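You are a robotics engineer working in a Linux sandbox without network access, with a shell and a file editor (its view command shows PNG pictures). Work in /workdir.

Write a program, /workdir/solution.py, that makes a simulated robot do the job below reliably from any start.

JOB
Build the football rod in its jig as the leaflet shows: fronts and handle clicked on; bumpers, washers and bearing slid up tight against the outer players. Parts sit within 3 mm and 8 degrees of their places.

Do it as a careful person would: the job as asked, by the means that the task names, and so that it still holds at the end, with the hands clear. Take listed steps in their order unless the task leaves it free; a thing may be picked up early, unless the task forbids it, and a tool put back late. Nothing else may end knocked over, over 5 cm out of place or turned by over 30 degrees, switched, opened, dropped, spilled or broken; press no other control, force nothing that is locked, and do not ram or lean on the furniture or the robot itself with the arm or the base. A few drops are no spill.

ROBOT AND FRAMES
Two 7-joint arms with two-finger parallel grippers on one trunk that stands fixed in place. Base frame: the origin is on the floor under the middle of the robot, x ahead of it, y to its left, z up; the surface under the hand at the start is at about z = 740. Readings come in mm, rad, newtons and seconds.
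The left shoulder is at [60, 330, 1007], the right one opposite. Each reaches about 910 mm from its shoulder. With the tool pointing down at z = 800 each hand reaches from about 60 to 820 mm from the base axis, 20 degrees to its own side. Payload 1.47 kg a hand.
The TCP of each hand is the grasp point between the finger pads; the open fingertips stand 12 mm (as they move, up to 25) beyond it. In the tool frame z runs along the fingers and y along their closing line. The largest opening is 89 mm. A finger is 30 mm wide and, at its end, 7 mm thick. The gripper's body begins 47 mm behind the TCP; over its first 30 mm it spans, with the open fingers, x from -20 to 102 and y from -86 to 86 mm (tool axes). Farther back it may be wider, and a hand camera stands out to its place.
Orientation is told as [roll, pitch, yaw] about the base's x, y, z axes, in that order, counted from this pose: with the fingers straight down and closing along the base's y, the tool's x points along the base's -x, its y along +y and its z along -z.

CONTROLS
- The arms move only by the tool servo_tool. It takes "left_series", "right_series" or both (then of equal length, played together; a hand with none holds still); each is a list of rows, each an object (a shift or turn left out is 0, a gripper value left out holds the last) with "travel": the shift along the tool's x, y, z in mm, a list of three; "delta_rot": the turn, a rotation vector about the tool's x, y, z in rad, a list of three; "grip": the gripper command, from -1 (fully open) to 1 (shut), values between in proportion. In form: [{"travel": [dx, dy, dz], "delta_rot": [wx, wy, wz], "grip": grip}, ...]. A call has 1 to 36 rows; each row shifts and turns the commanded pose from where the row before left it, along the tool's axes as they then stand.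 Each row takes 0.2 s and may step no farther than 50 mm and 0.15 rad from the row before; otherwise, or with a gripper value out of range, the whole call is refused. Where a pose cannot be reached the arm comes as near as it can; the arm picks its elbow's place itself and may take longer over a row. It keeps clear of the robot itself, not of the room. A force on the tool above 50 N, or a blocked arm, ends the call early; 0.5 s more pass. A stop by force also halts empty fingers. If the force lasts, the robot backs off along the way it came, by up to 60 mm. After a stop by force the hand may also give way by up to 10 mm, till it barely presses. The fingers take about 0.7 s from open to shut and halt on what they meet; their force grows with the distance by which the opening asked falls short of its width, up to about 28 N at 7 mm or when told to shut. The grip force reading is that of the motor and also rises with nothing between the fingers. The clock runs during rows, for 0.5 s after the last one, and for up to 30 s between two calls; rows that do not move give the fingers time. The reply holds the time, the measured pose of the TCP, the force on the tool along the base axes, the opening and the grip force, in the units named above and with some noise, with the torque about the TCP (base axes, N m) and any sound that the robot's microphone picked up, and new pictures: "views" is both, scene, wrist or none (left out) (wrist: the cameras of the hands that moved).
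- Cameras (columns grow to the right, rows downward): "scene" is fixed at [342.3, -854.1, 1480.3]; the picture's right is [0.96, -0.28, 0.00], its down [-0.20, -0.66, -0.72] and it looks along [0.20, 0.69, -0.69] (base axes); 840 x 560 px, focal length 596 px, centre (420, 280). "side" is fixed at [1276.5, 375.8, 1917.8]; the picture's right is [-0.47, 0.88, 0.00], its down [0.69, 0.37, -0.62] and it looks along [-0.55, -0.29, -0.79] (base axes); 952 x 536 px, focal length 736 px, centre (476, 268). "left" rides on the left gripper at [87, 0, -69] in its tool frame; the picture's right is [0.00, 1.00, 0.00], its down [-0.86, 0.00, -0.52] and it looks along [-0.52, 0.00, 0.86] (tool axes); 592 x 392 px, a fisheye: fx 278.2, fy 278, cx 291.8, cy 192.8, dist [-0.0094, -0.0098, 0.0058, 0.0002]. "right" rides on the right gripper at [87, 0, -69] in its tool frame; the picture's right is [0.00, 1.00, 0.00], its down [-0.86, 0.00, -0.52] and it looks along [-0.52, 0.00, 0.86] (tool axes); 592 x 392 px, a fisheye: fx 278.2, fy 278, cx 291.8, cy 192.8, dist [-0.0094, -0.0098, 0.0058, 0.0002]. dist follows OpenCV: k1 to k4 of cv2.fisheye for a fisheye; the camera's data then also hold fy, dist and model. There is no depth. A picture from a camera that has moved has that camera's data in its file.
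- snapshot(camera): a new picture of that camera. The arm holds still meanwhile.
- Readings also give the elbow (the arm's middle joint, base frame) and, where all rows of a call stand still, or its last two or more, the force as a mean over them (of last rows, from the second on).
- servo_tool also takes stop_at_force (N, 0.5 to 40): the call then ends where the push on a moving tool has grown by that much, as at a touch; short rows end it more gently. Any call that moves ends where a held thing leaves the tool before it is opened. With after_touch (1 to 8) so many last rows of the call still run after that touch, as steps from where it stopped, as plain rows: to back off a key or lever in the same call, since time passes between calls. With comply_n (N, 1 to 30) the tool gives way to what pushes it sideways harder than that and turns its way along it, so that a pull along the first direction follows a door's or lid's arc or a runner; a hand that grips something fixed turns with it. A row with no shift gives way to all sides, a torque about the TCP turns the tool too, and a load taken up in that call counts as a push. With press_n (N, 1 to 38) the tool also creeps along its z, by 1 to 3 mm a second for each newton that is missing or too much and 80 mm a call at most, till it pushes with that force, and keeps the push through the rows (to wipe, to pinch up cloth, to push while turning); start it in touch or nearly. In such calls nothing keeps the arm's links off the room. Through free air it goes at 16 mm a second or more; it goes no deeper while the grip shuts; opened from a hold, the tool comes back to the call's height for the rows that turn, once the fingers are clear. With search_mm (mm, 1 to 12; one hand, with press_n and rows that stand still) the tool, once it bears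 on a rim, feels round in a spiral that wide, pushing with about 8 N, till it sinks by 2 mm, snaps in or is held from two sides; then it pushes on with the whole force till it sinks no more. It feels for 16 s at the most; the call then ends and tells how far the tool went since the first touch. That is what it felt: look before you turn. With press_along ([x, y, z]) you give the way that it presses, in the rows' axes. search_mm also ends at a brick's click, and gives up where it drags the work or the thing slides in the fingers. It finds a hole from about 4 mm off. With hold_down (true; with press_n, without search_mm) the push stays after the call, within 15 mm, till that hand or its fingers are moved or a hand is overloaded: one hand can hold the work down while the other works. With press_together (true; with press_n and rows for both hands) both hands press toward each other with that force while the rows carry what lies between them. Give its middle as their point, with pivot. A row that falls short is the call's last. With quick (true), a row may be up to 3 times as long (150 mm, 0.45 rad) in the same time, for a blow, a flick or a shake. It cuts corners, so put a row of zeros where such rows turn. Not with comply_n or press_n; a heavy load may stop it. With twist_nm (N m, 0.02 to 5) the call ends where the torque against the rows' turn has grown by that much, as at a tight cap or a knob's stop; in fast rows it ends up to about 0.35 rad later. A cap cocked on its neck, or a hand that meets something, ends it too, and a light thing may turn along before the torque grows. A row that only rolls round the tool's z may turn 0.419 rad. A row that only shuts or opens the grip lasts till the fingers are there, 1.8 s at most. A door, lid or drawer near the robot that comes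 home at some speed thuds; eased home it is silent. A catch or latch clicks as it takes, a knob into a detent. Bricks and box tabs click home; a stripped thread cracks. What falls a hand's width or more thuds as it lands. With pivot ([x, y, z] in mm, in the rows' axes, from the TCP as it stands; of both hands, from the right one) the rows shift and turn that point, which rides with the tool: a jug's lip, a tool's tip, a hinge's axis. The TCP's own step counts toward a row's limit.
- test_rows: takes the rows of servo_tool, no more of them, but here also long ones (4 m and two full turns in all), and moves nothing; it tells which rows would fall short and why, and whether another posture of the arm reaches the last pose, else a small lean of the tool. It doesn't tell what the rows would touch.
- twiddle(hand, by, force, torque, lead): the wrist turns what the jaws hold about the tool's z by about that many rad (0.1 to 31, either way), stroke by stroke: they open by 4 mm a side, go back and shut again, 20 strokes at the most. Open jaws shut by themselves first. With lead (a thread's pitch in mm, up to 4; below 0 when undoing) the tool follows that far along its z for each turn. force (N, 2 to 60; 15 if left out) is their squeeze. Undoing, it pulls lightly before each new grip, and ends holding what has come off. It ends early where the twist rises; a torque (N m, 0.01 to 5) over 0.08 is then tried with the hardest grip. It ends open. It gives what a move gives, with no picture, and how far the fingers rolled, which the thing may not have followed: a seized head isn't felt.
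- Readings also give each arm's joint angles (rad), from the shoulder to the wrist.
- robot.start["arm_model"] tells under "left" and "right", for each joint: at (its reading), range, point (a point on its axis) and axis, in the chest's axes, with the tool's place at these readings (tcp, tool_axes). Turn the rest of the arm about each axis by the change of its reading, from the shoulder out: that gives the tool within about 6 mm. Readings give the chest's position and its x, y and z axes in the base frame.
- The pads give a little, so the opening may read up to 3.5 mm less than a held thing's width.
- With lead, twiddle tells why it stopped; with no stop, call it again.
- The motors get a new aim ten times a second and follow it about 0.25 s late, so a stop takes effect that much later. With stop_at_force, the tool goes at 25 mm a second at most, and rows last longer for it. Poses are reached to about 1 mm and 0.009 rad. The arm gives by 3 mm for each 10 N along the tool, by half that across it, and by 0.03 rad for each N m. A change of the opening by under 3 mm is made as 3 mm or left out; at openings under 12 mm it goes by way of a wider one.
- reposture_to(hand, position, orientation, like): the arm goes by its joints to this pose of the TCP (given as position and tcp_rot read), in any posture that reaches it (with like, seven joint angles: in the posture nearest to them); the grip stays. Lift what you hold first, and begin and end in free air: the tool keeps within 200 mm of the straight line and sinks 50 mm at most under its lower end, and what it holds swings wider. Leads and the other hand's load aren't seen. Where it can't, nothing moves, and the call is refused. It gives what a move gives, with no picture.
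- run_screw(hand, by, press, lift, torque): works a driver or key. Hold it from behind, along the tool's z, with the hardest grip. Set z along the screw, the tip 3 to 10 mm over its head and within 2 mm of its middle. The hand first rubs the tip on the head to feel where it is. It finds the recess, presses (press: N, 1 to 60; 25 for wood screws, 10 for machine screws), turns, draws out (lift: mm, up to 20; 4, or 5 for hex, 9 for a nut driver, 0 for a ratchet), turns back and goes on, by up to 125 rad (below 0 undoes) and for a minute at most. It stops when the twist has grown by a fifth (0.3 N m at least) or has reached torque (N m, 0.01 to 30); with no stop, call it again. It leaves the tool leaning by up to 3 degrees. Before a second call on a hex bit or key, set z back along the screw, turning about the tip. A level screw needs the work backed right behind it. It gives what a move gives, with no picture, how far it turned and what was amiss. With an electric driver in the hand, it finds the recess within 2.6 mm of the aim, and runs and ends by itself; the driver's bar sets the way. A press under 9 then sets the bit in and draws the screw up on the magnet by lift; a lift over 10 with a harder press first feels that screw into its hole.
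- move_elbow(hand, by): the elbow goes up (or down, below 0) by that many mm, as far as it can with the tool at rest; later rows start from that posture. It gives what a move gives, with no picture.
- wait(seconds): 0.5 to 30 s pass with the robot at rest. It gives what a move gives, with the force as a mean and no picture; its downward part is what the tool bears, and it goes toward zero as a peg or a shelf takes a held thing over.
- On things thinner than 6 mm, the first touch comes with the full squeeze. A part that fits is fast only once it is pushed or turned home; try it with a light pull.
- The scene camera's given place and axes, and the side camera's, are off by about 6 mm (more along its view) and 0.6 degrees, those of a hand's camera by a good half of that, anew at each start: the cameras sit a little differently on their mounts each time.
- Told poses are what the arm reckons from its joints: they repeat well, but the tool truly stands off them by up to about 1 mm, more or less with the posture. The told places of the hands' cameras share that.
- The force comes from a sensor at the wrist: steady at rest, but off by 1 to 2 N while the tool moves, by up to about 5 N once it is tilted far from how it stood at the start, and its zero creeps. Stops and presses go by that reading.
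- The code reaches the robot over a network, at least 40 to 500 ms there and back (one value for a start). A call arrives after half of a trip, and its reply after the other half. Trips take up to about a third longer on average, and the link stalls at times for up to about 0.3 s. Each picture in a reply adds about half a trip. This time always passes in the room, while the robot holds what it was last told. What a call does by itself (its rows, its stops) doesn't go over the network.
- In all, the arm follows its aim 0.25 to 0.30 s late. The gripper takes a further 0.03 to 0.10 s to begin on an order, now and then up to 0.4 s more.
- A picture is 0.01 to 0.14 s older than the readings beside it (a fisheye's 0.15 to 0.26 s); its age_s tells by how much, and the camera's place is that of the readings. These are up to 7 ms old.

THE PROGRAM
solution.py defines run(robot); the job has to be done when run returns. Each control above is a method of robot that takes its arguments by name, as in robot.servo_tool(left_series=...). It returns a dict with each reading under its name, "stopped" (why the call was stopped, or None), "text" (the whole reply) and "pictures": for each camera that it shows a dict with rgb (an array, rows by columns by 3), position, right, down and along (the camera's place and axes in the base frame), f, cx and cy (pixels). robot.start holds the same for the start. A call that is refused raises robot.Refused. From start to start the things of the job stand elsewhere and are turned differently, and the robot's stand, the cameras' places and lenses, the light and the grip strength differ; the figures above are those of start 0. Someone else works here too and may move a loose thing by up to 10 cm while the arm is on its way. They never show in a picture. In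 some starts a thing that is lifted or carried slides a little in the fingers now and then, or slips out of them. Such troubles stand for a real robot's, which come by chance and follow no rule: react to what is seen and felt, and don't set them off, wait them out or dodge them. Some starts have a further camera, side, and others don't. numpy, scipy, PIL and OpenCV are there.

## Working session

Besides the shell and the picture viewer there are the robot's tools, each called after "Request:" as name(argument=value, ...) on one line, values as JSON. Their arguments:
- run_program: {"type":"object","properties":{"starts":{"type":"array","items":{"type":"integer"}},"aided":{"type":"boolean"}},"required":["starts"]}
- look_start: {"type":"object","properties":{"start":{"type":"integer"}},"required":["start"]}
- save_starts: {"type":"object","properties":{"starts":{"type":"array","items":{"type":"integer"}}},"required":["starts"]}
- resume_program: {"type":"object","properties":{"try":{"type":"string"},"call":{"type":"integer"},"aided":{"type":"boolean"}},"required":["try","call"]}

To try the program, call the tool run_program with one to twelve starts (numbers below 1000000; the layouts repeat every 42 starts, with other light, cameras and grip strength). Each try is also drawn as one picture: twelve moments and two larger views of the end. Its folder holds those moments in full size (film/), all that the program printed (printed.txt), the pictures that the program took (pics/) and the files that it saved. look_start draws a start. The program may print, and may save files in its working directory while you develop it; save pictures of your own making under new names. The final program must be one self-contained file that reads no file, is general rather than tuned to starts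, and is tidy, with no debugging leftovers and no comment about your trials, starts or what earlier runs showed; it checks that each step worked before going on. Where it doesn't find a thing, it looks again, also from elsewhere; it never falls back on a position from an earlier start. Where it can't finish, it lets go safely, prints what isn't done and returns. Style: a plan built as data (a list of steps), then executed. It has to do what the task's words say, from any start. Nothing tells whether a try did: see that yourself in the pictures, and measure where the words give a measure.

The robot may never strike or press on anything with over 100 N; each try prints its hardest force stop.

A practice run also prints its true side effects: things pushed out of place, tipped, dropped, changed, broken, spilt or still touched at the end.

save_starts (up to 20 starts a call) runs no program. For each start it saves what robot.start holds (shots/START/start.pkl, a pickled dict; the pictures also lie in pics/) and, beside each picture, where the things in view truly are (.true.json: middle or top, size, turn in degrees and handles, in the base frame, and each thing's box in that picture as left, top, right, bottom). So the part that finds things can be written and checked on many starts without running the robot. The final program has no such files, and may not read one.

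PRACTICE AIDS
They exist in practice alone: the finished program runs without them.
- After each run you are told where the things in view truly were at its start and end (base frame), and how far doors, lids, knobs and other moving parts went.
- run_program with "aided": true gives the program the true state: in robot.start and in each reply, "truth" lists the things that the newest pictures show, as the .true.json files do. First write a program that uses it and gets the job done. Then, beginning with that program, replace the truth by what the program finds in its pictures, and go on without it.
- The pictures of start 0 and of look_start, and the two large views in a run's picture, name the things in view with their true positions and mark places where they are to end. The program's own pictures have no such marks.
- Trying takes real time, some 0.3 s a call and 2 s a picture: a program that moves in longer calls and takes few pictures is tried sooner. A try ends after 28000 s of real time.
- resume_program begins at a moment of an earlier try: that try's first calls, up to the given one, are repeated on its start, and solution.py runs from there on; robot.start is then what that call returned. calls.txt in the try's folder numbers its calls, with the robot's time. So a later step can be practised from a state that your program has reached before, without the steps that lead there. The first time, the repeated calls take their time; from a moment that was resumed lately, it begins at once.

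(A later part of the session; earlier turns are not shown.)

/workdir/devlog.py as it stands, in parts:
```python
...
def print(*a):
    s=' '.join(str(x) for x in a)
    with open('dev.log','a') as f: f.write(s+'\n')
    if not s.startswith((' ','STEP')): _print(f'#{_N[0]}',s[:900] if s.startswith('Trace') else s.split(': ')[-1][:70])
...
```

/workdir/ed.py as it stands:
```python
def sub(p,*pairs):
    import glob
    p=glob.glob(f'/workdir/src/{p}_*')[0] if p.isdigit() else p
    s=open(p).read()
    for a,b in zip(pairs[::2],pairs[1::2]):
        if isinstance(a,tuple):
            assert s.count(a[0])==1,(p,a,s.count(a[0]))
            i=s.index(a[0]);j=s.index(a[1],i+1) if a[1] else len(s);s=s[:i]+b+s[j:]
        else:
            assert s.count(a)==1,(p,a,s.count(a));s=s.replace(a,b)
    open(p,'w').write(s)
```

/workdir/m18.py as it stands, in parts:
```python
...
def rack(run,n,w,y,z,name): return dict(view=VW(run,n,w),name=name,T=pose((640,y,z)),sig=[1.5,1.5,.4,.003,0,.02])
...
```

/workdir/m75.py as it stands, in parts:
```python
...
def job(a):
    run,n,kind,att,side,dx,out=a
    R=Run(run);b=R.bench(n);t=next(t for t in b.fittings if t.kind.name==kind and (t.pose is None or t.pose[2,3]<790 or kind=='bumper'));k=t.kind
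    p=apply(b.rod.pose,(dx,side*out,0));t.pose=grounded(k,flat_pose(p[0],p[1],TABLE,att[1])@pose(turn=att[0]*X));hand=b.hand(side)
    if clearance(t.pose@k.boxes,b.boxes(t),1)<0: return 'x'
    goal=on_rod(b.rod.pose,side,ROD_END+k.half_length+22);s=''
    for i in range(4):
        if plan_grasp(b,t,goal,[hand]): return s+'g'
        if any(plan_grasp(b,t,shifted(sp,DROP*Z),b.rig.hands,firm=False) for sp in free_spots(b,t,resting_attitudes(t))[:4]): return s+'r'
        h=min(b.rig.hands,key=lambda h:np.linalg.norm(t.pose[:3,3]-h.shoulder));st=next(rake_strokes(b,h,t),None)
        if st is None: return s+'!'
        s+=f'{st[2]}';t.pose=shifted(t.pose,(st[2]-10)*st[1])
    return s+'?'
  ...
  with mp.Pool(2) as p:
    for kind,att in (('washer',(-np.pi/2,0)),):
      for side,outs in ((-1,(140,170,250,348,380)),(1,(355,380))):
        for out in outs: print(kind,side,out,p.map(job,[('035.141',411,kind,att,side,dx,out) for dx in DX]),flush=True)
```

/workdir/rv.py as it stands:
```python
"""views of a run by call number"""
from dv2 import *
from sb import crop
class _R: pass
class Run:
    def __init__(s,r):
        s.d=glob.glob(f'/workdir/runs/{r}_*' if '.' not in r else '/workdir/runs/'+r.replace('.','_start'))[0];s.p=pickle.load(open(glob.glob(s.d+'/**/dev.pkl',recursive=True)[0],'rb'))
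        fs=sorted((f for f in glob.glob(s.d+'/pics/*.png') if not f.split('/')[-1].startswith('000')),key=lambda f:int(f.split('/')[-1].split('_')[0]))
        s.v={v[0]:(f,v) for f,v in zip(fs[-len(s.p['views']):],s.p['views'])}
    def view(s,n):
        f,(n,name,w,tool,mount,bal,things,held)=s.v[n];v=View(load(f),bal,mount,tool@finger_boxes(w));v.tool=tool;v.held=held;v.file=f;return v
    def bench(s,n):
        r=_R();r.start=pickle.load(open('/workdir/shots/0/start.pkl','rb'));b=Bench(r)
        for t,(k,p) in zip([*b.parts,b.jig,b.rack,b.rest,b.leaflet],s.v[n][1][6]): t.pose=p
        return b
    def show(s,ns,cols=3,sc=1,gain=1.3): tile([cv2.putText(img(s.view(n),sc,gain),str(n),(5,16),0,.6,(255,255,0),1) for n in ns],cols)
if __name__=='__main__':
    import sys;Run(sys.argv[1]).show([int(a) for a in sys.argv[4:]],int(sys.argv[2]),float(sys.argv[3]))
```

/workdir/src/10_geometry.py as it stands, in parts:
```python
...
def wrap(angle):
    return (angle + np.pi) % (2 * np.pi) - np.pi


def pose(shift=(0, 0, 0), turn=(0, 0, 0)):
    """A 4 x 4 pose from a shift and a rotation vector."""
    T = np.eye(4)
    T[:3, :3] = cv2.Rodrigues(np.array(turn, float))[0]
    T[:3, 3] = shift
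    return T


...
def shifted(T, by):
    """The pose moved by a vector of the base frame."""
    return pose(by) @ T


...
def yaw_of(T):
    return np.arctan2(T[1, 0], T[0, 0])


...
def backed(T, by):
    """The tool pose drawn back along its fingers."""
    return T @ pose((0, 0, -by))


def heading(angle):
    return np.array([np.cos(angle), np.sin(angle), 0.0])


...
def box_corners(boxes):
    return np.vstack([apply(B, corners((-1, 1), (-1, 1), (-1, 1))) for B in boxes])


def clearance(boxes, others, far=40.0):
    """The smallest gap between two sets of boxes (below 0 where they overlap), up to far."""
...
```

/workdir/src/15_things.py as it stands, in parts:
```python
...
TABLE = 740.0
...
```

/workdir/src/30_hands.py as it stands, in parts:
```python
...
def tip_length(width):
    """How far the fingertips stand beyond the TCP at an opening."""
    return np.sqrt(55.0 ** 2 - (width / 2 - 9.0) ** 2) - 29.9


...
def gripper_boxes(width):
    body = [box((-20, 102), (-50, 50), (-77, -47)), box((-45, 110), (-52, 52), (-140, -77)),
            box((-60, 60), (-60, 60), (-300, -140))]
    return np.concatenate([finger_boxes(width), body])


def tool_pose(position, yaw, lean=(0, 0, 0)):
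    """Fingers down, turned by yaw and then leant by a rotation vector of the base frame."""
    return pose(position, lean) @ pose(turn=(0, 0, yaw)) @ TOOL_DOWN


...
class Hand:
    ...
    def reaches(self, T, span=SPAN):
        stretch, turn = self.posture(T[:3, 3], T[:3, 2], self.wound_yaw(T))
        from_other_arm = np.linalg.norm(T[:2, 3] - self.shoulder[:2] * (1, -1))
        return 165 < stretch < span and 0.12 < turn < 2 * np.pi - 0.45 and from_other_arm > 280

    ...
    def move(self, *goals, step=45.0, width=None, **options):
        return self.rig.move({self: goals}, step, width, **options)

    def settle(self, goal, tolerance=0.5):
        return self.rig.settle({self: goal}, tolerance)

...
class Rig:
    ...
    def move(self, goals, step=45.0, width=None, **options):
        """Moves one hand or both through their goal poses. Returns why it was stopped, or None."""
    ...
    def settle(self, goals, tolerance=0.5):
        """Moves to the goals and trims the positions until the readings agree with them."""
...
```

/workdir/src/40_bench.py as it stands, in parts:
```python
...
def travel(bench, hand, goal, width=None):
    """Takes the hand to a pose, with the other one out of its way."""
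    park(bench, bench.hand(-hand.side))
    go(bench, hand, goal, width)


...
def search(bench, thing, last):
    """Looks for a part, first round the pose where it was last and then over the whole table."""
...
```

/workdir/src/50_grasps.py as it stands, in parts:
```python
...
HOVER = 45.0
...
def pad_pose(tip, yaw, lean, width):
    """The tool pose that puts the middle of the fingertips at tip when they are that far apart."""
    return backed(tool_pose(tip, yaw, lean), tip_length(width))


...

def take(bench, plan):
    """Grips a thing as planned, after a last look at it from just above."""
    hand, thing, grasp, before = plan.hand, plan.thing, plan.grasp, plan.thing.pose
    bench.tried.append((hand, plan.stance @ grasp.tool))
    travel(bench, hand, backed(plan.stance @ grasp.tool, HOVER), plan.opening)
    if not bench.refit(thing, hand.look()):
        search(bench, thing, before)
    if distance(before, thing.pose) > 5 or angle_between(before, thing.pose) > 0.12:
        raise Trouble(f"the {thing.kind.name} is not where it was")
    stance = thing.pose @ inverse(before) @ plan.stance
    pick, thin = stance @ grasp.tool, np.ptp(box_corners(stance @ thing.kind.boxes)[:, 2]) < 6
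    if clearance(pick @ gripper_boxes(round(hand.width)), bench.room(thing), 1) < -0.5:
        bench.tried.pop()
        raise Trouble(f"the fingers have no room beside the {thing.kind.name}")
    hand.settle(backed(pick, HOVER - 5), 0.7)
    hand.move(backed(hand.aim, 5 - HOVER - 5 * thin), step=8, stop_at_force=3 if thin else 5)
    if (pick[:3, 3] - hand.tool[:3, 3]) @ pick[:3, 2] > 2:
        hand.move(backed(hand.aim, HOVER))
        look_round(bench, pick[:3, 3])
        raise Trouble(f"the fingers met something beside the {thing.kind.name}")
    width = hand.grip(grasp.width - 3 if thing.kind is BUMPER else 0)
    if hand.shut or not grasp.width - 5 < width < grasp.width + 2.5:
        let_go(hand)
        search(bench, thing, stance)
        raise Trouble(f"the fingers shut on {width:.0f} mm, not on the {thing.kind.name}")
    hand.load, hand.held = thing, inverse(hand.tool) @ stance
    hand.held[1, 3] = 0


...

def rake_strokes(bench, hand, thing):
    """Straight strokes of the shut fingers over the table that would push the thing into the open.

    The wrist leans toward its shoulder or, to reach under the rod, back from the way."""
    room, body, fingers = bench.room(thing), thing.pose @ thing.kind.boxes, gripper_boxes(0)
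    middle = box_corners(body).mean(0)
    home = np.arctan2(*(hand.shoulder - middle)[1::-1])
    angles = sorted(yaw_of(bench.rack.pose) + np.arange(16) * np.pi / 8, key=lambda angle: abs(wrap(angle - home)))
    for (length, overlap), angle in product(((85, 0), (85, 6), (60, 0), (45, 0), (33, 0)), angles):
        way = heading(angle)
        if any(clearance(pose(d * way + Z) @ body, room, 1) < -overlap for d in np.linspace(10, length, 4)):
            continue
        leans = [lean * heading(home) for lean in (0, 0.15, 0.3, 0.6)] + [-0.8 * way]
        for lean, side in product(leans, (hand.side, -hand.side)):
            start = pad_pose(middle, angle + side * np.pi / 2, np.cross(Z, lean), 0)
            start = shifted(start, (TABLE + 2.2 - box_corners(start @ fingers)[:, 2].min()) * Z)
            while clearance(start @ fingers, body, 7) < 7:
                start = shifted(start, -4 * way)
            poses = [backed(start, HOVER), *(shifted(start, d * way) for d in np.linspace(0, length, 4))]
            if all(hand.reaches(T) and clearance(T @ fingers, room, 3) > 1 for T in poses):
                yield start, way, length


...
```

```bash
cd /workdir; cat > tmp/e.py <<'EOF'
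import sys; sys.path.insert(0,'/workdir')
from ed import sub
sub('50',('def rake_strokes(',None),'''def lies_flat(thing):
    return np.ptp(box_corners(thing.pose @ thing.kind.boxes)[:, 2]) < 6


def poses_behind(thing, angle, home):
    """Tool poses with the shut fingers just over the table behind a thing, the wrist leaning toward home."""
    body, fingers = thing.pose @ thing.kind.boxes, gripper_boxes(0)
    for lean, side in product((0, 0.15, 0.3, 0.6), (1, -1)):
        T = pad_pose(box_corners(body).mean(0), angle + side * np.pi / 2, lean * np.cross(Z, heading(home)), 0)
        T = shifted(T, (TABLE + 2.2 - box_corners(T @ fingers)[:, 2].min()) * Z)
        while clearance(T @ fingers, body, 7) < 7:
            T = shifted(T, -4 * heading(angle))
        yield T


def poses_in_hole(thing, angle):
    """Tool poses with a corner of the shut fingertips in the hole of a flat washer, the wrist leaning ahead."""
    for lean, aside in product((0.7, 0.85, 1.0, 1.15, 0.45), (0, 0.6, -0.6)):
        T = tool_pose(thing.pose[:3, 3], angle + aside, lean * np.cross(Z, heading(angle + aside)))
        yield T @ pose((15, 0, -tip_length(0)))


def rake_strokes(bench, hand, thing):
    """Free strokes of the shut fingers that would bring a thing into the open: where each starts, and its shift."""
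    room, body, fingers = bench.room(thing), thing.pose @ thing.kind.boxes, gripper_boxes(0)
    home = np.arctan2(*(hand.shoulder - thing.pose[:3, 3])[1::-1])
    angles = sorted(yaw_of(bench.rack.pose) + np.arange(16) * np.pi / 8, key=lambda angle: abs(wrap(angle - home)))
    for overlap, angle in product((0, 6), angles):
        shifts = np.outer((10, 35, 60, 85), heading(angle))
        if all(clearance(pose(shift + Z) @ body, room, 1) >= -overlap for shift in shifts):
            for start in poses_in_hole(thing, angle) if lies_flat(thing) else poses_behind(thing, angle, home):
                way = [backed(shifted(start, 4 * Z), HOVER), start, *(shifted(start, shift) for shift in shifts)]
                if all(hand.reaches(T) and clearance(T @ fingers, room, 3) > 1 for T in way):
                    yield start, shifts[-1]


def rake(bench, thing):
    """Pushes or draws a thing that is out of reach or hemmed in over the table. False if there is no way."""
    hand = min(bench.rig.hands, key=lambda hand: np.linalg.norm(thing.pose[:3, 3] - hand.shoulder))
    for start, shift in rake_strokes(bench, hand, thing):
        travel(bench, hand, backed(shifted(start, 4 * Z), HOVER), 0.1)
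        if not hand.move(shifted(start, 4 * Z), step=8, stop_at_force=4):
            if lies_flat(thing):
                hand.settle(shifted(start, 4 * Z))
                hand.move(shifted(hand.aim, -8 * Z), step=1, stop_at_force=2)
                hand.move(shifted(hand.aim, shift), step=6, press_n=4, press_along=(-start[2, :3]).tolist())
            else:
                hand.move(start, shifted(start, shift), step=8, stop_at_force=8)
        clear = shifted(hand.aim, 8 * Z - 0.1 * shift * (not lies_flat(thing)))
        hand.move(clear, backed(clear, HOVER), step=20)
        search(bench, thing, shifted(thing.pose, 0.85 * shift))
        return True
    return False
''')
sub('50','''    pick, thin = stance @ grasp.tool, np.ptp(box_corners(stance @ thing.kind.boxes)[:, 2]) < 6''','''    pick, thin = stance @ grasp.tool, lies_flat(thing)''')
sub('50','''def lies_flat(thing):
    return np.ptp(box_corners(thing.pose @ thing.kind.boxes)[:, 2]) < 6


''','','def take(bench, plan):','''def lies_flat(thing):
    return np.ptp(box_corners(thing.pose @ thing.kind.boxes)[:, 2]) < 6


def take(bench, plan):''')
s=open('/workdir/m75.py').read().replace("s+=f'{st[2]}';t.pose=shifted(t.pose,(st[2]-10)*st[1])","s+='k';t.pose=shifted(t.pose,st[1]*(1 if lies_flat(t) else .88))").replace("(('washer',(-np.pi/2,0)),)","eval(sys.argv[1])").replace("print(kind,side,out,p.map","print(kind,np.round(att,1),side,out,*p.map")
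open('/workdir/m75.py','w').write(s)
EOF
python tmp/e.py; awk 'length>120' src/*.py; time python m75.py "[('washer',(-np.pi/2,0))]"; grep -n "^def travel" -A34 src/40_bench.py
```

```text
washer [-1.6  0. ] -1 140 kg kg kg kg kg ! kg
washer [-1.6  0. ] -1 170 g g kg kg kg g g
washer [-1.6  0. ] -1 250 g g kg kg kg g g
washer [-1.6  0. ] -1 348 g kg kg kg kg g g
washer [-1.6  0. ] -1 380 g g g g g g g
washer [-1.6  0. ] 1 355 kg kg kg kg kkg kg kg
washer [-1.6  0. ] 1 380 g g g g g g g
176:def travel(bench, hand, goal, width=None):
177-    """Takes the hand to a pose, with the other one out of its way."""
178-    park(bench, bench.hand(-hand.side))
179-    go(bench, hand, goal, width)
180-
181-
182-def viewpoint(bench, hand, point, away, yaws, leans=(0, 0.3, 0.6)):
183-    """A free tool pose from which the camera sees the point from that far away, or None."""
184-    outward = np.cross(unit((point - hand.shoulder) * (1, 1, 0)), Z)
185-    for lean, yaw in product(leans, yaws):
186-        T = tool_pose(point, yaw, lean * outward) @ pose(away * np.array([0.34, 0, -0.94]) - CAMERA)
187-        if hand.reaches(T) and clearance(T @ gripper_boxes(OPEN), bench.room(), 15) >= 15:
188-            return T
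189-    return None
190-
191-
192-def look_at(bench, point, away, yaws=(np.pi, 0, np.pi / 2, -np.pi / 2), leans=(0, 0.3, 0.6), hands=None):
193-    """A picture of the point from the nearest hand that can take it."""
194-    for hand in hands or sorted(bench.rig.hands, key=lambda hand: np.linalg.norm(hand.tool[:3, 3] - point)):
195-        T = viewpoint(bench, hand, point, away, yaws, leans)
196-        if T is not None:
197-            travel(bench, hand, T, max(hand.width, 60))
198-            return hand.look()
199-    raise Trouble("no hand can look there")
200-
201-
202-# ---------------------------------------------------------------- finding things
203-
204-def turns(count, T):
205-    return [pose(turn=(0, 0, 2 * np.pi * i / count)) @ T for i in range(count)]
206-
207-
208-def askew(most, step, height):
209-    return [flat_pose(0, 0, height, yaw) for yaw in np.arange(-most, most + step / 2, step)]
210-
real	1m39.713s
user	2m43.176s
sys	0m0.277s
```

```bash
cd /workdir && ls && wc -l src/*.py && cat mkdev.py && cat devlog.py
```

```text
ba.py
devlog.py
dv.py
dv2.py
e1.py
e2.py
e3.py
e4.py
ed.py
fake.py
kin.py
lg.sh
lib0.py
m1.py
m10.py
m11.py
m12.py
m13.py
m14.py
m15.py
m16.py
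m17.py
m18.py
m19.py
m2.py
m20.py
m21.py
m22.py
m23.py
m24.py
m25.py
m26.py
m27.py
m28.py
m29.py
m3.py
m30.py
m31.py
m32.py
m33.py
m34.py
m35.py
m36.py
m37.py
m38.py
m39.py
m4.py
m40.py
m41.py
m42.py
m43.py
m44.py
m45.py
m46.py
m47.py
m48.py
m49.py
m5.py
m50.py
m51.py
m52.py
m52b.py
m53.py
m54.py
m55.py
m56.py
m57.py
m58.py
m59.py
m6.py
m60.py
m61.py
m62.py
m63.py
m64.py
m64b.py
m65.py
m66.py
m67.py
m68.py
m69.py
m7.py
m70.py
m71.py
m72.py
m73.py
m73b.py
m74.py
m75.py
m8.py
m9.py
mk.sh
mkdev.py
mont.py
pics
pr.py
pr2.py
runs
rv.py
sb.py
shots
solution.py
src
st.py
start0
t1.py
t2.py
t3.py
t4.py
t5.py
t6.py
t7.py
tc.py
tmp
wrap.py
x_drop.py
x_fault.py
x_rod.py
   172 src/10_geometry.py
   122 src/15_things.py
   309 src/20_vision.py
   235 src/30_hands.py
   440 src/40_bench.py
   368 src/50_grasps.py
   518 src/60_steps.py
    73 src/70_plan.py
  2237 total
"""mkdev.py [stop=N] [resume=run:step] [extra=file]: builds a logging solution.py"""
import sys,glob,pickle
s=''.join(open(f).read() for f in sorted(glob.glob('/workdir/src/[0-9]*.py')))+open('/workdir/devlog.py').read()
for a in sys.argv[1:]:
    k,v=a.split('=')
    if k=='stop': s+=f'_STOP={v}\n'
    if k=='extra': s+=open(v).read()
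    if k=='resume':
        r,i=v.split(':');d=glob.glob('/workdir/runs/'+r.replace('.','_start') if '.' in r else f'/workdir/runs/{r}_*')[0];st=pickle.load(open(glob.glob(d+'/**/dev.pkl',recursive=True)[0],'rb'))['states'][int(i)]
        s+=f'_RESUME=({i},{st!r})\n';print('resume',d,'call',st[0])
open('/workdir/solution.py','w').write(s);compile(s,'s','exec')


# ---- development logging
import sys as _sys, pickle as _pickle, traceback as _tb
_N=[0];_B=[None];_P=[0]
_print=print;_LOG=[]
def print(*a):
    s=' '.join(str(x) for x in a)
    with open('dev.log','a') as f: f.write(s+'\n')
    if not s.startswith((' ','STEP')): _print(f'#{_N[0]}',s[:900] if s.startswith('Trace') else s.split(': ')[-1][:70])
class _Count:
    def __init__(s,r): s.r=r;s.start=r.start;s.Refused=r.Refused
    def __getattr__(s,k):
        f=getattr(s.r,k)
        def g(**a):
            _N[0]+=1;r=f(**a);_P[0]+=len(r.get('pictures') or {});return r
        return g
for _k in ('swing','ease_arm'):
    def _w(f,k):
        def g(h,*a):
            n=h.rig.reading['time_s'];f(h,*a);print(f"    #{_N[0]} {k} {h.name} {'REFUSED ' if n==h.rig.reading['time_s'] else ''}p={h.tool[:3,3].round()} j={np.round(h.rig.reading[h.name+'_joint angles'],1).tolist()}")
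        return g
    setattr(Hand,_k,_w(getattr(Hand,_k),_k))
_send=Rig.send
def _logsend(self,series,**o):
    r=_send(self,series,**o);R=self.reading
    snd=[l.split(';')[0].replace('the force on the tool changed by as much as was asked','FORCE')[:110] for l in R['text'].split('\n') if l.split(':')[0] not in ('time_s','chest position','chest axes','stops so far') and (l.startswith(('left hand','right hand')) or not l.startswith(('left','right','truth')))]
    for h in series:
        y,l=yaw_and_lean(h.tool)
        print(f"    #{_N[0]} {R['time_s']:.0f}s {h.name[0]} n={len(series[h])} {'saf' if o else ''} p={R[h.name+'_position']} yaw={y:.2f} lean={l[:2].round(2)} w={h.width} g={h.grip_force} F={R[h.name+'_wrist_force']} j={np.round(R[h.name+'_joint angles'],1).tolist()}".replace(', ',' '),snd or '')
        _JOINTS.append((_N[0],h.name,h.tool,R[h.name+'_joint angles'],R[h.name+'_elbow']))
    return r
Rig.send=_logsend
_look=Hand.look
def _loglook(self):
    v=_look(self);_A.clear();print(f"  look #{_N[0]} {self.name} by {_sys._getframe(1).f_code.co_name}/{_sys._getframe(2).f_code.co_name} w={self.width}")
    _VIEWS.append((_N[0],self.name,self.width,self.tool,self.mount,self.balance,[(t.kind.name,t.pose) for t in _things()],self.held if self.load else None));_TRUTH[_N[0]]=self.rig.reading.get('truth');return v
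_VIEWS=[];_TRUTH={};_JOINTS=[]
Hand.look=_loglook
def _things(): b=_B[0];return [*b.parts,b.jig,b.rack,b.rest,b.leaflet]
def _truth(thing,T):
    ts=[t for t in _B[0].rig.reading.get('truth',[]) if t['name'].endswith(thing.kind.name)]
    if not ts: return ''
    c=apply(T,(0,0,7 if thing.kind in (BACK,FRONT) else 0));t=min(ts,key=lambda t:np.linalg.norm(c-t['centre']))
    return f"truth {t['centre']} yaw {t['yaw']} tilt {t['tilt']} err {(c-t['centre']).round(1)}"
_fit=Bench.fit;_A=[]
def _logfit(self,thing,views,T,sigma,*a,**k):
    f=_fit(self,thing,views,T,sigma,*a,**k);who=_sys._getframe(1);who=who.f_back if who.f_code.co_name[0]=='<' else who
    _A.append(f.agreement)
    many=who.f_code.co_name in('calibrate','identify','candidates','gap_of')
    if not many: print(f"  fit {thing.kind.name} in {who.f_code.co_name} a={f.agreement:.2f}/{f.count} d={f.x[:3].round(1)} {np.degrees(f.x[3:]).round(1)} at {f.pose[:3,3].round(1)}",_truth(thing,f.pose))
    return f
Bench.fit=_logfit
def _wrap(name,show):
    f=globals()[name]
    def g(*a,**k):
        t=time.process_time();r=f(*a,**k);t=time.process_time()-t
        if r is not None or name!='plan_grasp': print(f"  {name}: {show(r,*a)}"+f" ({t:.0f}s)"*(t>1))
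        return r
    globals()[name]=g
_wrap('lower',lambda r,h,g,*a:f"high {h.load.pose[2,3]-g[2,3]:.1f}")
_wrap('find_hole',lambda r,*a:np.round(r,2))
_wrap('gap_of',lambda r,b,t,s:f"{r:.1f} {_truth(t,t.pose)}")
_wrap('plan_grasp',lambda r,*a:r and f"{r.hand.name} {r.thing.kind.name} {r.thing.pose[:2,3].round()} cost {r.cost:.2f} tool {r.grasp.tool[:3,3].round()} {yaw_and_lean(r.grasp.tool)[1].round(2)} yaw {yaw_and_lean(r.grasp.tool)[0]:.1f} open {r.opening}")
for _n in ('relay','rake'): _wrap(_n,lambda r,*a:r)
def _show(t): return f"{t.kind.name} at {t.pose[:3,3].round(1)} x{t.pose[:3,0].round(2)} y{t.pose[:3,1].round(2)} {_truth(t,t.pose)}"
_wrap('examine',lambda r,b,t,*a:r and _show(t))
_wrap('look_at_load',lambda r,b,h:f"in tool {h.held[:3,3].round(1)} {_show(h.load)}")
_wrap('candidates',lambda r,*a:[T[:3,3].round().tolist() for T in r[:3]])
_srun=Scan.run
def _logscan(self,*a):
    t=time.process_time();r=_srun(self,*a)
    if _sys._getframe(1).f_code.co_name not in('identify','candidates','<listcomp>'): print(f"  scan in {_sys._getframe(1).f_code.co_name}",[(round(float(s),2),*T[:2,3].round().tolist()) for s,T in r[:5]],f"{time.process_time()-t:.1f}s")
    return r
Scan.run=_logscan
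_STATES={}
def _state(b):
    return dict(things=[(None if t.pose is None else t.pose.tolist(),t.loose) for t in _things()],hands=[(h.mount.tolist(),h.balance.tolist(),h.aim.tolist(),float(h.yaw)) for h in b.rig.hands])
def _dump():
    _pickle.dump(dict(states=_STATES,views=_VIEWS,joints=_JOINTS,truth=_TRUTH),open('dev.pkl','wb'))
_perform=perform
def perform(bench,step):
    _B[0]=bench;i=next(i for i,s in enumerate(_PLAN) if s is step)
    print(f"STEP {i} {step.name} after call {_N[0]} t={bench.rig.reading['time_s']:.0f} cpu={time.process_time():.0f}");_STATES[i]=(_N[0],_state(bench));_dump()
    if i>=_STOP: return False
    r=_perform(bench,step)
    if step.action is calibrate:
        h=bench.hand(*step.arguments);print('  mount',h.mount[:3,3].round(2),turn_of(h.mount).round(4),'jig',bench.jig.pose[:3,3].round(2),round(yaw_of(bench.jig.pose),4))
    return r
_empty=empty_hands
def empty_hands(b):
    e=_sys.exc_info()[1]
    if not isinstance(e,Trouble): print(_tb.format_exc()[-800:])
    _empty(b)
_PLAN=list(PLAN);_STOP=99;_RESUME=None
_Bench=Bench
def Bench(robot):
    if _RESUME:
        robot.start['arm_model']={'left':{'point':[[60,330,0]]},'right':{'point':[[60,-330,0]]}}
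        robot.start['pictures']={k:{'rgb':np.full((8,8,3),99)} for k in('left','right')}
    b=_B[0]=_Bench(robot)
    if _RESUME:
        i,(_N[0],st)=_RESUME;del PLAN[:i]
        for t,(p,l) in zip(_things(),st['things']): t.pose,t.loose=None if p is None else np.array(p),l
        for h,(m,ba,a,y) in zip(b.rig.hands,st['hands']): h.mount,h.balance,h.aim,h.yaw=np.array(m),np.array(ba,np.float32),np.array(a),y
    return b
_run=run
def run(robot):
    np.set_printoptions(suppress=True)
    try: _run(_Count(robot))
    except Exception: print(_tb.format_exc())
    _dump()
```

```bash
cd /workdir && cat src/50_grasps.py
```

```text
# ---------------------------------------------------------------- taking hold

HOVER = 45.0
DROP = 8.0  # how far a part may fall when it is set down with the fingertips beyond it
UPSIDE_DOWN = pose(HALF * Z, np.pi * X)
Grasp = namedtuple("Grasp", "cost tool width firm", defaults=[True])
Plan = namedtuple("Plan", "cost hand thing stance grasp opening")


def pad_pose(tip, yaw, lean, width):
    """The tool pose that puts the middle of the fingertips at tip when they are that far apart."""
    return backed(tool_pose(tip, yaw, lean), tip_length(width))


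def top_grasps(kind):
    """Holds across a half from its top, each where enough of the pads bears on its widest piece."""
    flanks = [(34.0, corners(np.r_[-7:6, 22:31], [0], np.arange(3, 12.0))),
              (26.0, corners(range(-27, -10), [0], range(4, 11))),
              (23.6, corners(range(45, 52), [0], range(2, 6) if kind is FRONT else range(9, 13))),
              (22.0, corners(range(-58, -48), [0], range(3, 12)))]
    for at, yaw, lean, high in product(range(-64, 56, 2), (np.pi, 0), (0, -0.25, 0.25, -0.5, 0.5, -1.1, 1.1), (2, 5)):
        tip = (at, 0, high + 15 * abs(np.sin(lean)))
        for width, flank in flanks:
            x, _, z = apply(inverse(tool_pose(tip, yaw, lean * Y)), flank).T
            if np.any((np.abs(x) < 18) & (z < 2)):
                touch = flank[(np.abs(x) < 14.5) & (z < 0)]
                if len(touch) >= 25:
                    cost = 0.02 * abs(touch[:, 0].mean() - 2) + 15 / len(touch)
                    cost += 2 * abs(lean) + 0.4 * (yaw == 0) + 0.2 * (high - 2)
                    yield Grasp(cost, pad_pose(tip, yaw, lean * Y, width), width)
                break


@lru_cache(None)
def player_grasps(kind):
    """Upside down, a half has the shape of the other kind."""
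    other = FRONT if kind is BACK else BACK
    return [*top_grasps(kind), *(grasp._replace(tool=UPSIDE_DOWN @ grasp.tool) for grasp in top_grasps(other))]


@lru_cache(None)
def ring_grasps(kind):
    """Holds across a round part with the camera toward its leading end (+y), the wrist leaning back from that end.

    A ring that is hemmed in can also be lifted by its end faces."""
    width, grasps = 2.0 * kind.radius, []
    best_deep = {BUMPER: 7, WASHER: 5, BEARING: 8, HANDLE: 9}[kind]
    best_ahead = {BUMPER: 6, WASHER: 3, BEARING: 0, HANDLE: 0}[kind]
    aheads = (0, -12, 12, -26, 26) if kind is HANDLE else {best_ahead, 0, -6, -9, -12, 10}
    holds = list(product((0, -0.2, 0.2, 0.35, 0.5, 0.7, 0.9, 1.1, 1.3), (best_deep, 4, 2.5), aheads))
    if kind is WASHER:
        holds += [(1.3, 0.3, 11), (0.85, 0.5, 13.5)]
    for lean, deep, ahead in holds:
        tool = tool_pose((0, 0, 0), -np.pi / 2, lean * X) @ pose((-ahead, 0, deep - tip_length(width)))
        cost = abs(lean) + 0.15 * (best_deep - deep) + 0.04 * abs(ahead - best_ahead)
        grasps.append(Grasp(cost, tool, width, firm=kind is not BUMPER or ahead >= 0))
    if kind is not HANDLE:
        length = 2.0 * kind.half_length
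        for aside, deep in product((0, -8, 8), (2, -5)):
            tool = pad_pose((aside, 0, -deep), 0, (0, 0, 0), length)
            grasps.append(Grasp(1 + 0.03 * abs(aside) - 0.04 * deep, tool, length, firm=False))
    return grasps


def same_poses(thing):
    """The poses that a part can be said to have once it is gripped, each with the cost of a hold from its top."""
    if thing.kind in (BACK, FRONT):
        flat = levelled(thing.kind, thing.pose)
        return [(0, thing.pose)] + [(0.5, flat)] * int(0.08 < angle_between(flat, thing.pose) < 0.5)
    options = []
    for end in (1,) if thing.kind is HANDLE else (1, -1):
        axis = end * thing.pose[:3, 1]
        level = abs(axis[2]) < 0.8
        T = thing.pose.copy()
        T[:3, 0] = unit(np.cross(axis, Z if level else X))
        T[:3, 1], T[:3, 2] = axis, np.cross(T[:3, 0], axis)
        rolls = (0, -0.15, 0.15, -0.3, 0.3, -0.5, 0.5) if level else np.arange(24) * np.pi / 12
        options += [(1.5 * abs(roll) * level, T @ pose(turn=roll * Y)) for roll in rolls]
    return options


def open_gap(T, width, room):
    """How much room the fingers have at T, on their way there and while they shut, at the best of two openings."""
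    shut = clearance(T @ gripper_boxes(round(width)), room, 6)
    if shut < 0.5:
        return shut, width

    def gap(opening):
        return min(shut, *(clearance(backed(T, by) @ gripper_boxes(round(opening)), room, 6) for by in (0, 20, HOVER)))

    return max((gap(opening), opening) for opening in (width + 6, width + 14))


def plan_grasp(bench, thing, goal, hands, firm=True):
    """The best hold that one of the hands can take on the thing where it lies and keep at the goal, or None.

    A firm hold can push the thing along the rod. Holds like those tried before count as worse."""
    grasps = player_grasps(thing.kind) if thing in bench.players else ring_grasps(thing.kind)
    room, poses, best = bench.room(thing), same_poses(thing), None
    options = [(cost + grasp.cost, hand, stance, grasp)
               for grasp in grasps if goal[2, :3] @ grasp.tool[:3, 2] < -0.2 and grasp.firm >= firm
               for cost, stance in poses if stance[2, :3] @ grasp.tool[:3, 2] < -0.4 for hand in hands]
    for cost, hand, stance, grasp in sorted(options, key=lambda option: option[0]):
        if best and cost >= best.cost:
            break
        pick = stance @ grasp.tool
        if hand.reaches(pick) and hand.reaches(backed(pick, HOVER), SPAN + 6) and hand.reaches(goal @ grasp.tool):
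            gap, opening = open_gap(pick, grasp.width, room)
            if gap >= 0.5:
                gap = min(gap, clearance(goal @ grasp.tool @ gripper_boxes(round(grasp.width + 6)), room, 6))
            cost += 0.5 * max(2 - gap, 0) + 0.2 * (opening < grasp.width + 10) + 0.0005 * hand.stretch(pick)
            cost += 0.8 * sum(other is hand and distance(T, pick) < 8 and angle_between(T, pick) < 0.15
                              for other, T in bench.tried)
            if gap >= 0.5 and (not best or cost < best.cost):
                best = Plan(cost, hand, thing, stance, grasp, opening)
    return best


def free_spots(bench, thing, attitudes):
    """Poses in the given attitudes on the bare table in front of the jig, where both hands reach."""
    others, (x, y) = bench.boxes(thing), bench.jig.pose[:2, 3]
    places = [(x - back, y / 2 + aside, TABLE)
              for aside, back in product((0, 60, -60, 130, -130, 220, -220), (180, 240))]
    free = [place for place in places if clearance(pose(place) @ round_boxes(10, -60, 60)[:1], others, 80) > 50]
    return [grounded(thing.kind, flat_pose(*place, yaw) @ T) for place in free[:2] for T in attitudes
            for yaw in (np.pi / 2, -np.pi / 2, 0, np.pi)]


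def lies_flat(thing):
    return np.ptp(box_corners(thing.pose @ thing.kind.boxes)[:, 2]) < 6


def take(bench, plan):
    """Grips a thing as planned, after a last look at it from just above."""
    hand, thing, grasp, before = plan.hand, plan.thing, plan.grasp, plan.thing.pose
    bench.tried.append((hand, plan.stance @ grasp.tool))
    travel(bench, hand, backed(plan.stance @ grasp.tool, HOVER), plan.opening)
    if not bench.refit(thing, hand.look()):
        search(bench, thing, before)
    if distance(before, thing.pose) > 5 or angle_between(before, thing.pose) > 0.12:
        raise Trouble(f"the {thing.kind.name} is not where it was")
    stance = thing.pose @ inverse(before) @ plan.stance
    pick, thin = stance @ grasp.tool, lies_flat(thing)
    if clearance(pick @ gripper_boxes(round(hand.width)), bench.room(thing), 1) < -0.5:
        bench.tried.pop()
        raise Trouble(f"the fingers have no room beside the {thing.kind.name}")
    hand.settle(backed(pick, HOVER - 5), 0.7)
    hand.move(backed(hand.aim, 5 - HOVER - 5 * thin), step=8, stop_at_force=3 if thin else 5)
    if (pick[:3, 3] - hand.tool[:3, 3]) @ pick[:3, 2] > 2:
        hand.move(backed(hand.aim, HOVER))
        look_round(bench, pick[:3, 3])
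        raise Trouble(f"the fingers met something beside the {thing.kind.name}")
    width = hand.grip(grasp.width - 3 if thing.kind is BUMPER else 0)
    if hand.shut or not grasp.width - 5 < width < grasp.width + 2.5:
        let_go(hand)
        search(bench, thing, stance)
        raise Trouble(f"the fingers shut on {width:.0f} mm, not on the {thing.kind.name}")
    hand.load, hand.held = thing, inverse(hand.tool) @ stance
    hand.held[1, 3] = 0


def let_go(hand, rise=HOVER):
    hand.load = None
    hand.grip(min(max(hand.width, 16) + 9, OPEN))
    hand.move(backed(hand.aim, rise), step=20)


def lose_check(bench, hand, stopped):
    """Raises if the load has left the fingers, after looking for where it went."""
    thing = hand.load
    if "left the tool" in (stopped or "") or hand.lost_load:
        hand.load = None
        search(bench, thing, thing.pose)
        raise Trouble(f"the {thing.kind.name} slipped out of the fingers")


def way_out(bench, hand):
    """Tool poses that bring the load from under whatever is over it, to where it can be lifted."""
    room, body = bench.room(hand.load), hand.boxes(hand.width)
    start = shifted(hand.aim, 4 * Z)

    def clear(T, offsets, margin):
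        return all(clearance(shifted(T, offset) @ body, room, margin + 1) > margin for offset in offsets)

    upward = np.outer((14, 24, 34, 50), Z)
    if clear(start, upward, -1):
        return []
    for length, angle in product(range(20, 200, 15), np.arange(16) * np.pi / 8):
        end, way = shifted(start, length * heading(angle)), np.outer(range(10, length, 10), heading(angle))
        if hand.reaches(end) and clear(end, upward, 8) and clear(start, way, 1):
            return [start, end]
    return []


def carry(bench, hand, goal):
    """Carries the load low over the things to the goal pose. Where it catches, it has slid in the fingers."""
    for _ in range(3):
        path, free = way_out(bench, hand), hand.force
        path += low_route(bench, hand, path[-1] if path else hand.aim, goal @ inverse(hand.held))
        stopped = hand.move(*path, step=16)
        lose_check(bench, hand, stopped)
        arrived = distance(hand.tool, path[-1]) < 8 and np.linalg.norm(hand.force - free) < 8
        if arrived and stopped in (None, "out of reach"):
            return
        if stopped == "out of reach":
            hand.ease_arm()
        else:
            lose_check(bench, hand, hand.move(shifted(hand.tool, 6 * unit(hand.force - free) + 15 * Z), step=8))
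            look_at_load(bench, hand)
    raise Trouble(f"the {hand.load.kind.name} could not be carried on ({stopped})")


def look_at_load(bench, hand):
    """Takes a picture and finds in it how the load sits in the fingers, where it may have slid or turned."""
    view, thing, tool = hand.look(), hand.load, hand.tool
    pads, others = backed(tool, -18), bench.boxes(thing)
    squeeze = hand.width / (2 * BUMPER.radius) if thing.kind is BUMPER else 1
    solids, in_pads = composite([(thing.kind, np.diag([squeeze, 1, 1, 1]))]), inverse(pads) @ tool @ hand.held

    def credit(fit):
        """The fingers cannot hold a washer whose middle is beyond their tips."""
        beyond = (inverse(tool) @ fit.pose)[2, 3] - tip_length(hand.width)
        return fit.agreement - (thing.kind is WASHER and beyond > 1.5)

    def moved(xs, zs, turns, sigma):
        radii = (12, 8, 5, 3, 2)[len(turns) == 1:]
        return max((fit_pose([view], solids, pads @ pose((x, 0, z), turn * Y) @ in_pads, sigma, radii, others, pads)
                    for x, z, turn in product(xs, zs, turns)), key=credit)

    best = moved([0], [0], [0], (1.5, 1, 0.25, 0.003, 0.008, 0.01))
    slid = moved((-4, 0, 4), (-4, 0, 4), [0], (2.5, 1, 2.5, 0.003, 0.008, 0.01))
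    turned = moved((-7, 0, 7), (-6, 0, 6), (-0.3, 0, 0.3), (4, 1, 4, 0.01, 0.12, 0.02))
    if max(slid.agreement, turned.agreement) < 0.72:
        far = moved((-16, -8, 0, 8, 16), (-24, -18, -12, 0, 10), (-0.7, 0, 0.7), (4, 1, 4, 0.01, 0.2, 0.02))
        turned = max(turned, far, key=credit)
    sight, doubt = unit(thing.pose[:3, 3] - view.eye), 0.075 if best.agreement > 0.55 else 0.025
    for fit, margin in ((slid, 0.08), (turned, 0.05 if angle_between(turned.pose, best.pose) > 0.07 else 0.25)):
        shift = (fit.pose - thing.pose)[:3, 3]
        deeper = abs(shift @ sight) - np.linalg.norm(np.cross(shift, sight))  # a shadow can feign such a shift
        if credit(fit) - doubt * max(deeper, 0) > max(best.agreement + margin, 0.55):
            best = fit
    lose_check(bench, hand, "left the tool" if best.agreement < 0.4 and hand.grip_force < 1.5 else None)
    if best.agreement < 0.25:
        raise Trouble(f"it is not clear how the {thing.kind.name} is held")
    thing.pose, hand.held = best.pose, inverse(tool) @ best.pose
    return view


def lower(hand, goal, above, beyond, force):
    """Lowers the load from that far above the goal till it is that far beyond or meets that force."""
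    hand.settle(shifted(goal @ inverse(hand.held), above * Z), 0.7)
    return hand.move(shifted(hand.aim, -(above + beyond) * Z), step=2.5, stop_at_force=force)


def wriggle(hand, radius, way):
    """Takes the load once round a small circle while pressing it lightly that way."""
    start = hand.aim = hand.tool
    circle = [shifted(start, apply(pose(turn=angle * way), radius * X)) for angle in np.arange(10) * np.pi / 4]
    return hand.move(start, start, *circle, start, press_n=4, press_along=(way @ start[:3, :3]).tolist())


def set_down(bench, hand, goal):
    carry(bench, hand, shifted(goal, (DROP + 10) * Z))
    lose_check(bench, hand, lower(hand, goal, DROP + 4, 6, 3))
    let_go(hand)


def put_aside(bench, hand):
    """Sets the load down on the free table, if there is a spot that suits its hold."""
    for spot in free_spots(bench, hand.load, resting_attitudes(hand.load)):
        T = spot @ inverse(hand.held)
        if hand.reaches(T) and clearance(T @ gripper_boxes(round(hand.width + 9)), bench.room(hand.load), 1) > -DROP:
            return set_down(bench, hand, spot)


def fetch(bench, things, goal, hands):
    """Takes the handiest of the things in a hold that suits the goal, and returns the hand.

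    Where there is no such hold, a thing is first brought to a better place."""
    for _ in range(4):
        if all(thing.pose is None for thing in things):
            search(bench, things[0], goal)
        known = [thing for thing in things if thing.pose is not None]
        known = [thing for thing in known
                 if clearance(thing.pose @ thing.kind.boxes, goal @ thing.kind.boxes) < 5] or known
        plans = [plan for plan in (plan_grasp(bench, thing, goal, hands) for thing in known) if plan]
        if plans:
            plan = min(plans, key=lambda plan: plan.cost)
            take(bench, plan)
            return plan.hand
        if not any(relay(bench, thing) for thing in known) and not any(rake(bench, thing) for thing in known):
            break
    for thing in known:
        search(bench, thing, thing.pose)
    raise Trouble(f"no {things[0].kind.name} can be taken hold of")


def resting_attitudes(thing):
    """How a part may be set down: level the right way up, else on end so that it tips that way, else level as it is."""
    if thing.kind in (BACK, FRONT):
        on_end = [pose(turn=slope * Y) for slope in (-1.05, -1.2, 1.05)]
        return [np.eye(4)] if thing.pose[2, 2] > 0 else [*on_end, UPSIDE_DOWN]
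    return [np.eye(4)] if abs(thing.pose[2, 1]) < 0.8 else [pose(turn=-slope * X) for slope in (np.pi / 2, 1.15)]


def relay(bench, thing):
    """Moves a thing to the free table in front of the jig. False if no hand can take it."""
    for spot in free_spots(bench, thing, resting_attitudes(thing)):
        plan = plan_grasp(bench, thing, shifted(spot, DROP * Z), bench.rig.hands, firm=False)
        if plan and (distance(spot, thing.pose) > 20 or angle_between(spot, thing.pose) > 0.3):
            take(bench, plan)
            set_down(bench, plan.hand, spot)
            search(bench, thing, spot)
            return True
    return False


def poses_behind(thing, angle, home):
    """Tool poses with the shut fingers just over the table behind a thing, the wrist leaning toward home."""
    body, fingers = thing.pose @ thing.kind.boxes, gripper_boxes(0)
    for lean, side in product((0, 0.15, 0.3, 0.6), (1, -1)):
        T = pad_pose(box_corners(body).mean(0), angle + side * np.pi / 2, lean * np.cross(Z, heading(home)), 0)
        T = shifted(T, (TABLE + 2.2 - box_corners(T @ fingers)[:, 2].min()) * Z)
        while clearance(T @ fingers, body, 7) < 7:
            T = shifted(T, -4 * heading(angle))
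        yield T


def poses_in_hole(thing, angle):
    """Tool poses with a corner of the shut fingertips in the hole of a flat washer, the wrist leaning ahead."""
    for lean, aside in product((0.7, 0.85, 1.0, 1.15, 0.45), (0, 0.6, -0.6)):
        T = tool_pose(thing.pose[:3, 3], angle + aside, lean * np.cross(Z, heading(angle + aside)))
        yield T @ pose((15, 0, -tip_length(0)))


def rake_strokes(bench, hand, thing):
    """Free strokes of the shut fingers that would bring a thing into the open: where each starts, and its shift."""
    room, body, fingers = bench.room(thing), thing.pose @ thing.kind.boxes, gripper_boxes(0)
    home = np.arctan2(*(hand.shoulder - thing.pose[:3, 3])[1::-1])
    angles = sorted(yaw_of(bench.rack.pose) + np.arange(16) * np.pi / 8, key=lambda angle: abs(wrap(angle - home)))
    for overlap, angle in product((0, 6), angles):
        shifts = np.outer((10, 35, 60, 85), heading(angle))
        if all(clearance(pose(shift + Z) @ body, room, 1) >= -overlap for shift in shifts):
            for start in poses_in_hole(thing, angle) if lies_flat(thing) else poses_behind(thing, angle, home):
                way = [backed(shifted(start, 4 * Z), HOVER), start, *(shifted(start, shift) for shift in shifts)]
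                if all(hand.reaches(T) and clearance(T @ fingers, room, 3) > 1 for T in way):
                    yield start, shifts[-1]


def rake(bench, thing):
    """Pushes or draws a thing that is out of reach or hemmed in over the table. False if there is no way."""
    hand = min(bench.rig.hands, key=lambda hand: np.linalg.norm(thing.pose[:3, 3] - hand.shoulder))
    for start, shift in rake_strokes(bench, hand, thing):
        travel(bench, hand, backed(shifted(start, 4 * Z), HOVER), 0.1)
        if not hand.move(shifted(start, 4 * Z), step=8, stop_at_force=4):
            if lies_flat(thing):
                hand.settle(shifted(start, 4 * Z))
                hand.move(shifted(hand.aim, -8 * Z), step=1, stop_at_force=2)
                hand.move(shifted(hand.aim, shift), step=6, press_n=4, press_along=(-start[2, :3]).tolist())
            else:
                hand.move(start, shifted(start, shift), step=8, stop_at_force=8)
        clear = shifted(hand.aim, 8 * Z - 0.1 * shift * (not lies_flat(thing)))
        hand.move(clear, backed(clear, HOVER), step=20)
        search(bench, thing, shifted(thing.pose, 0.85 * shift))
        return True
    return False
```

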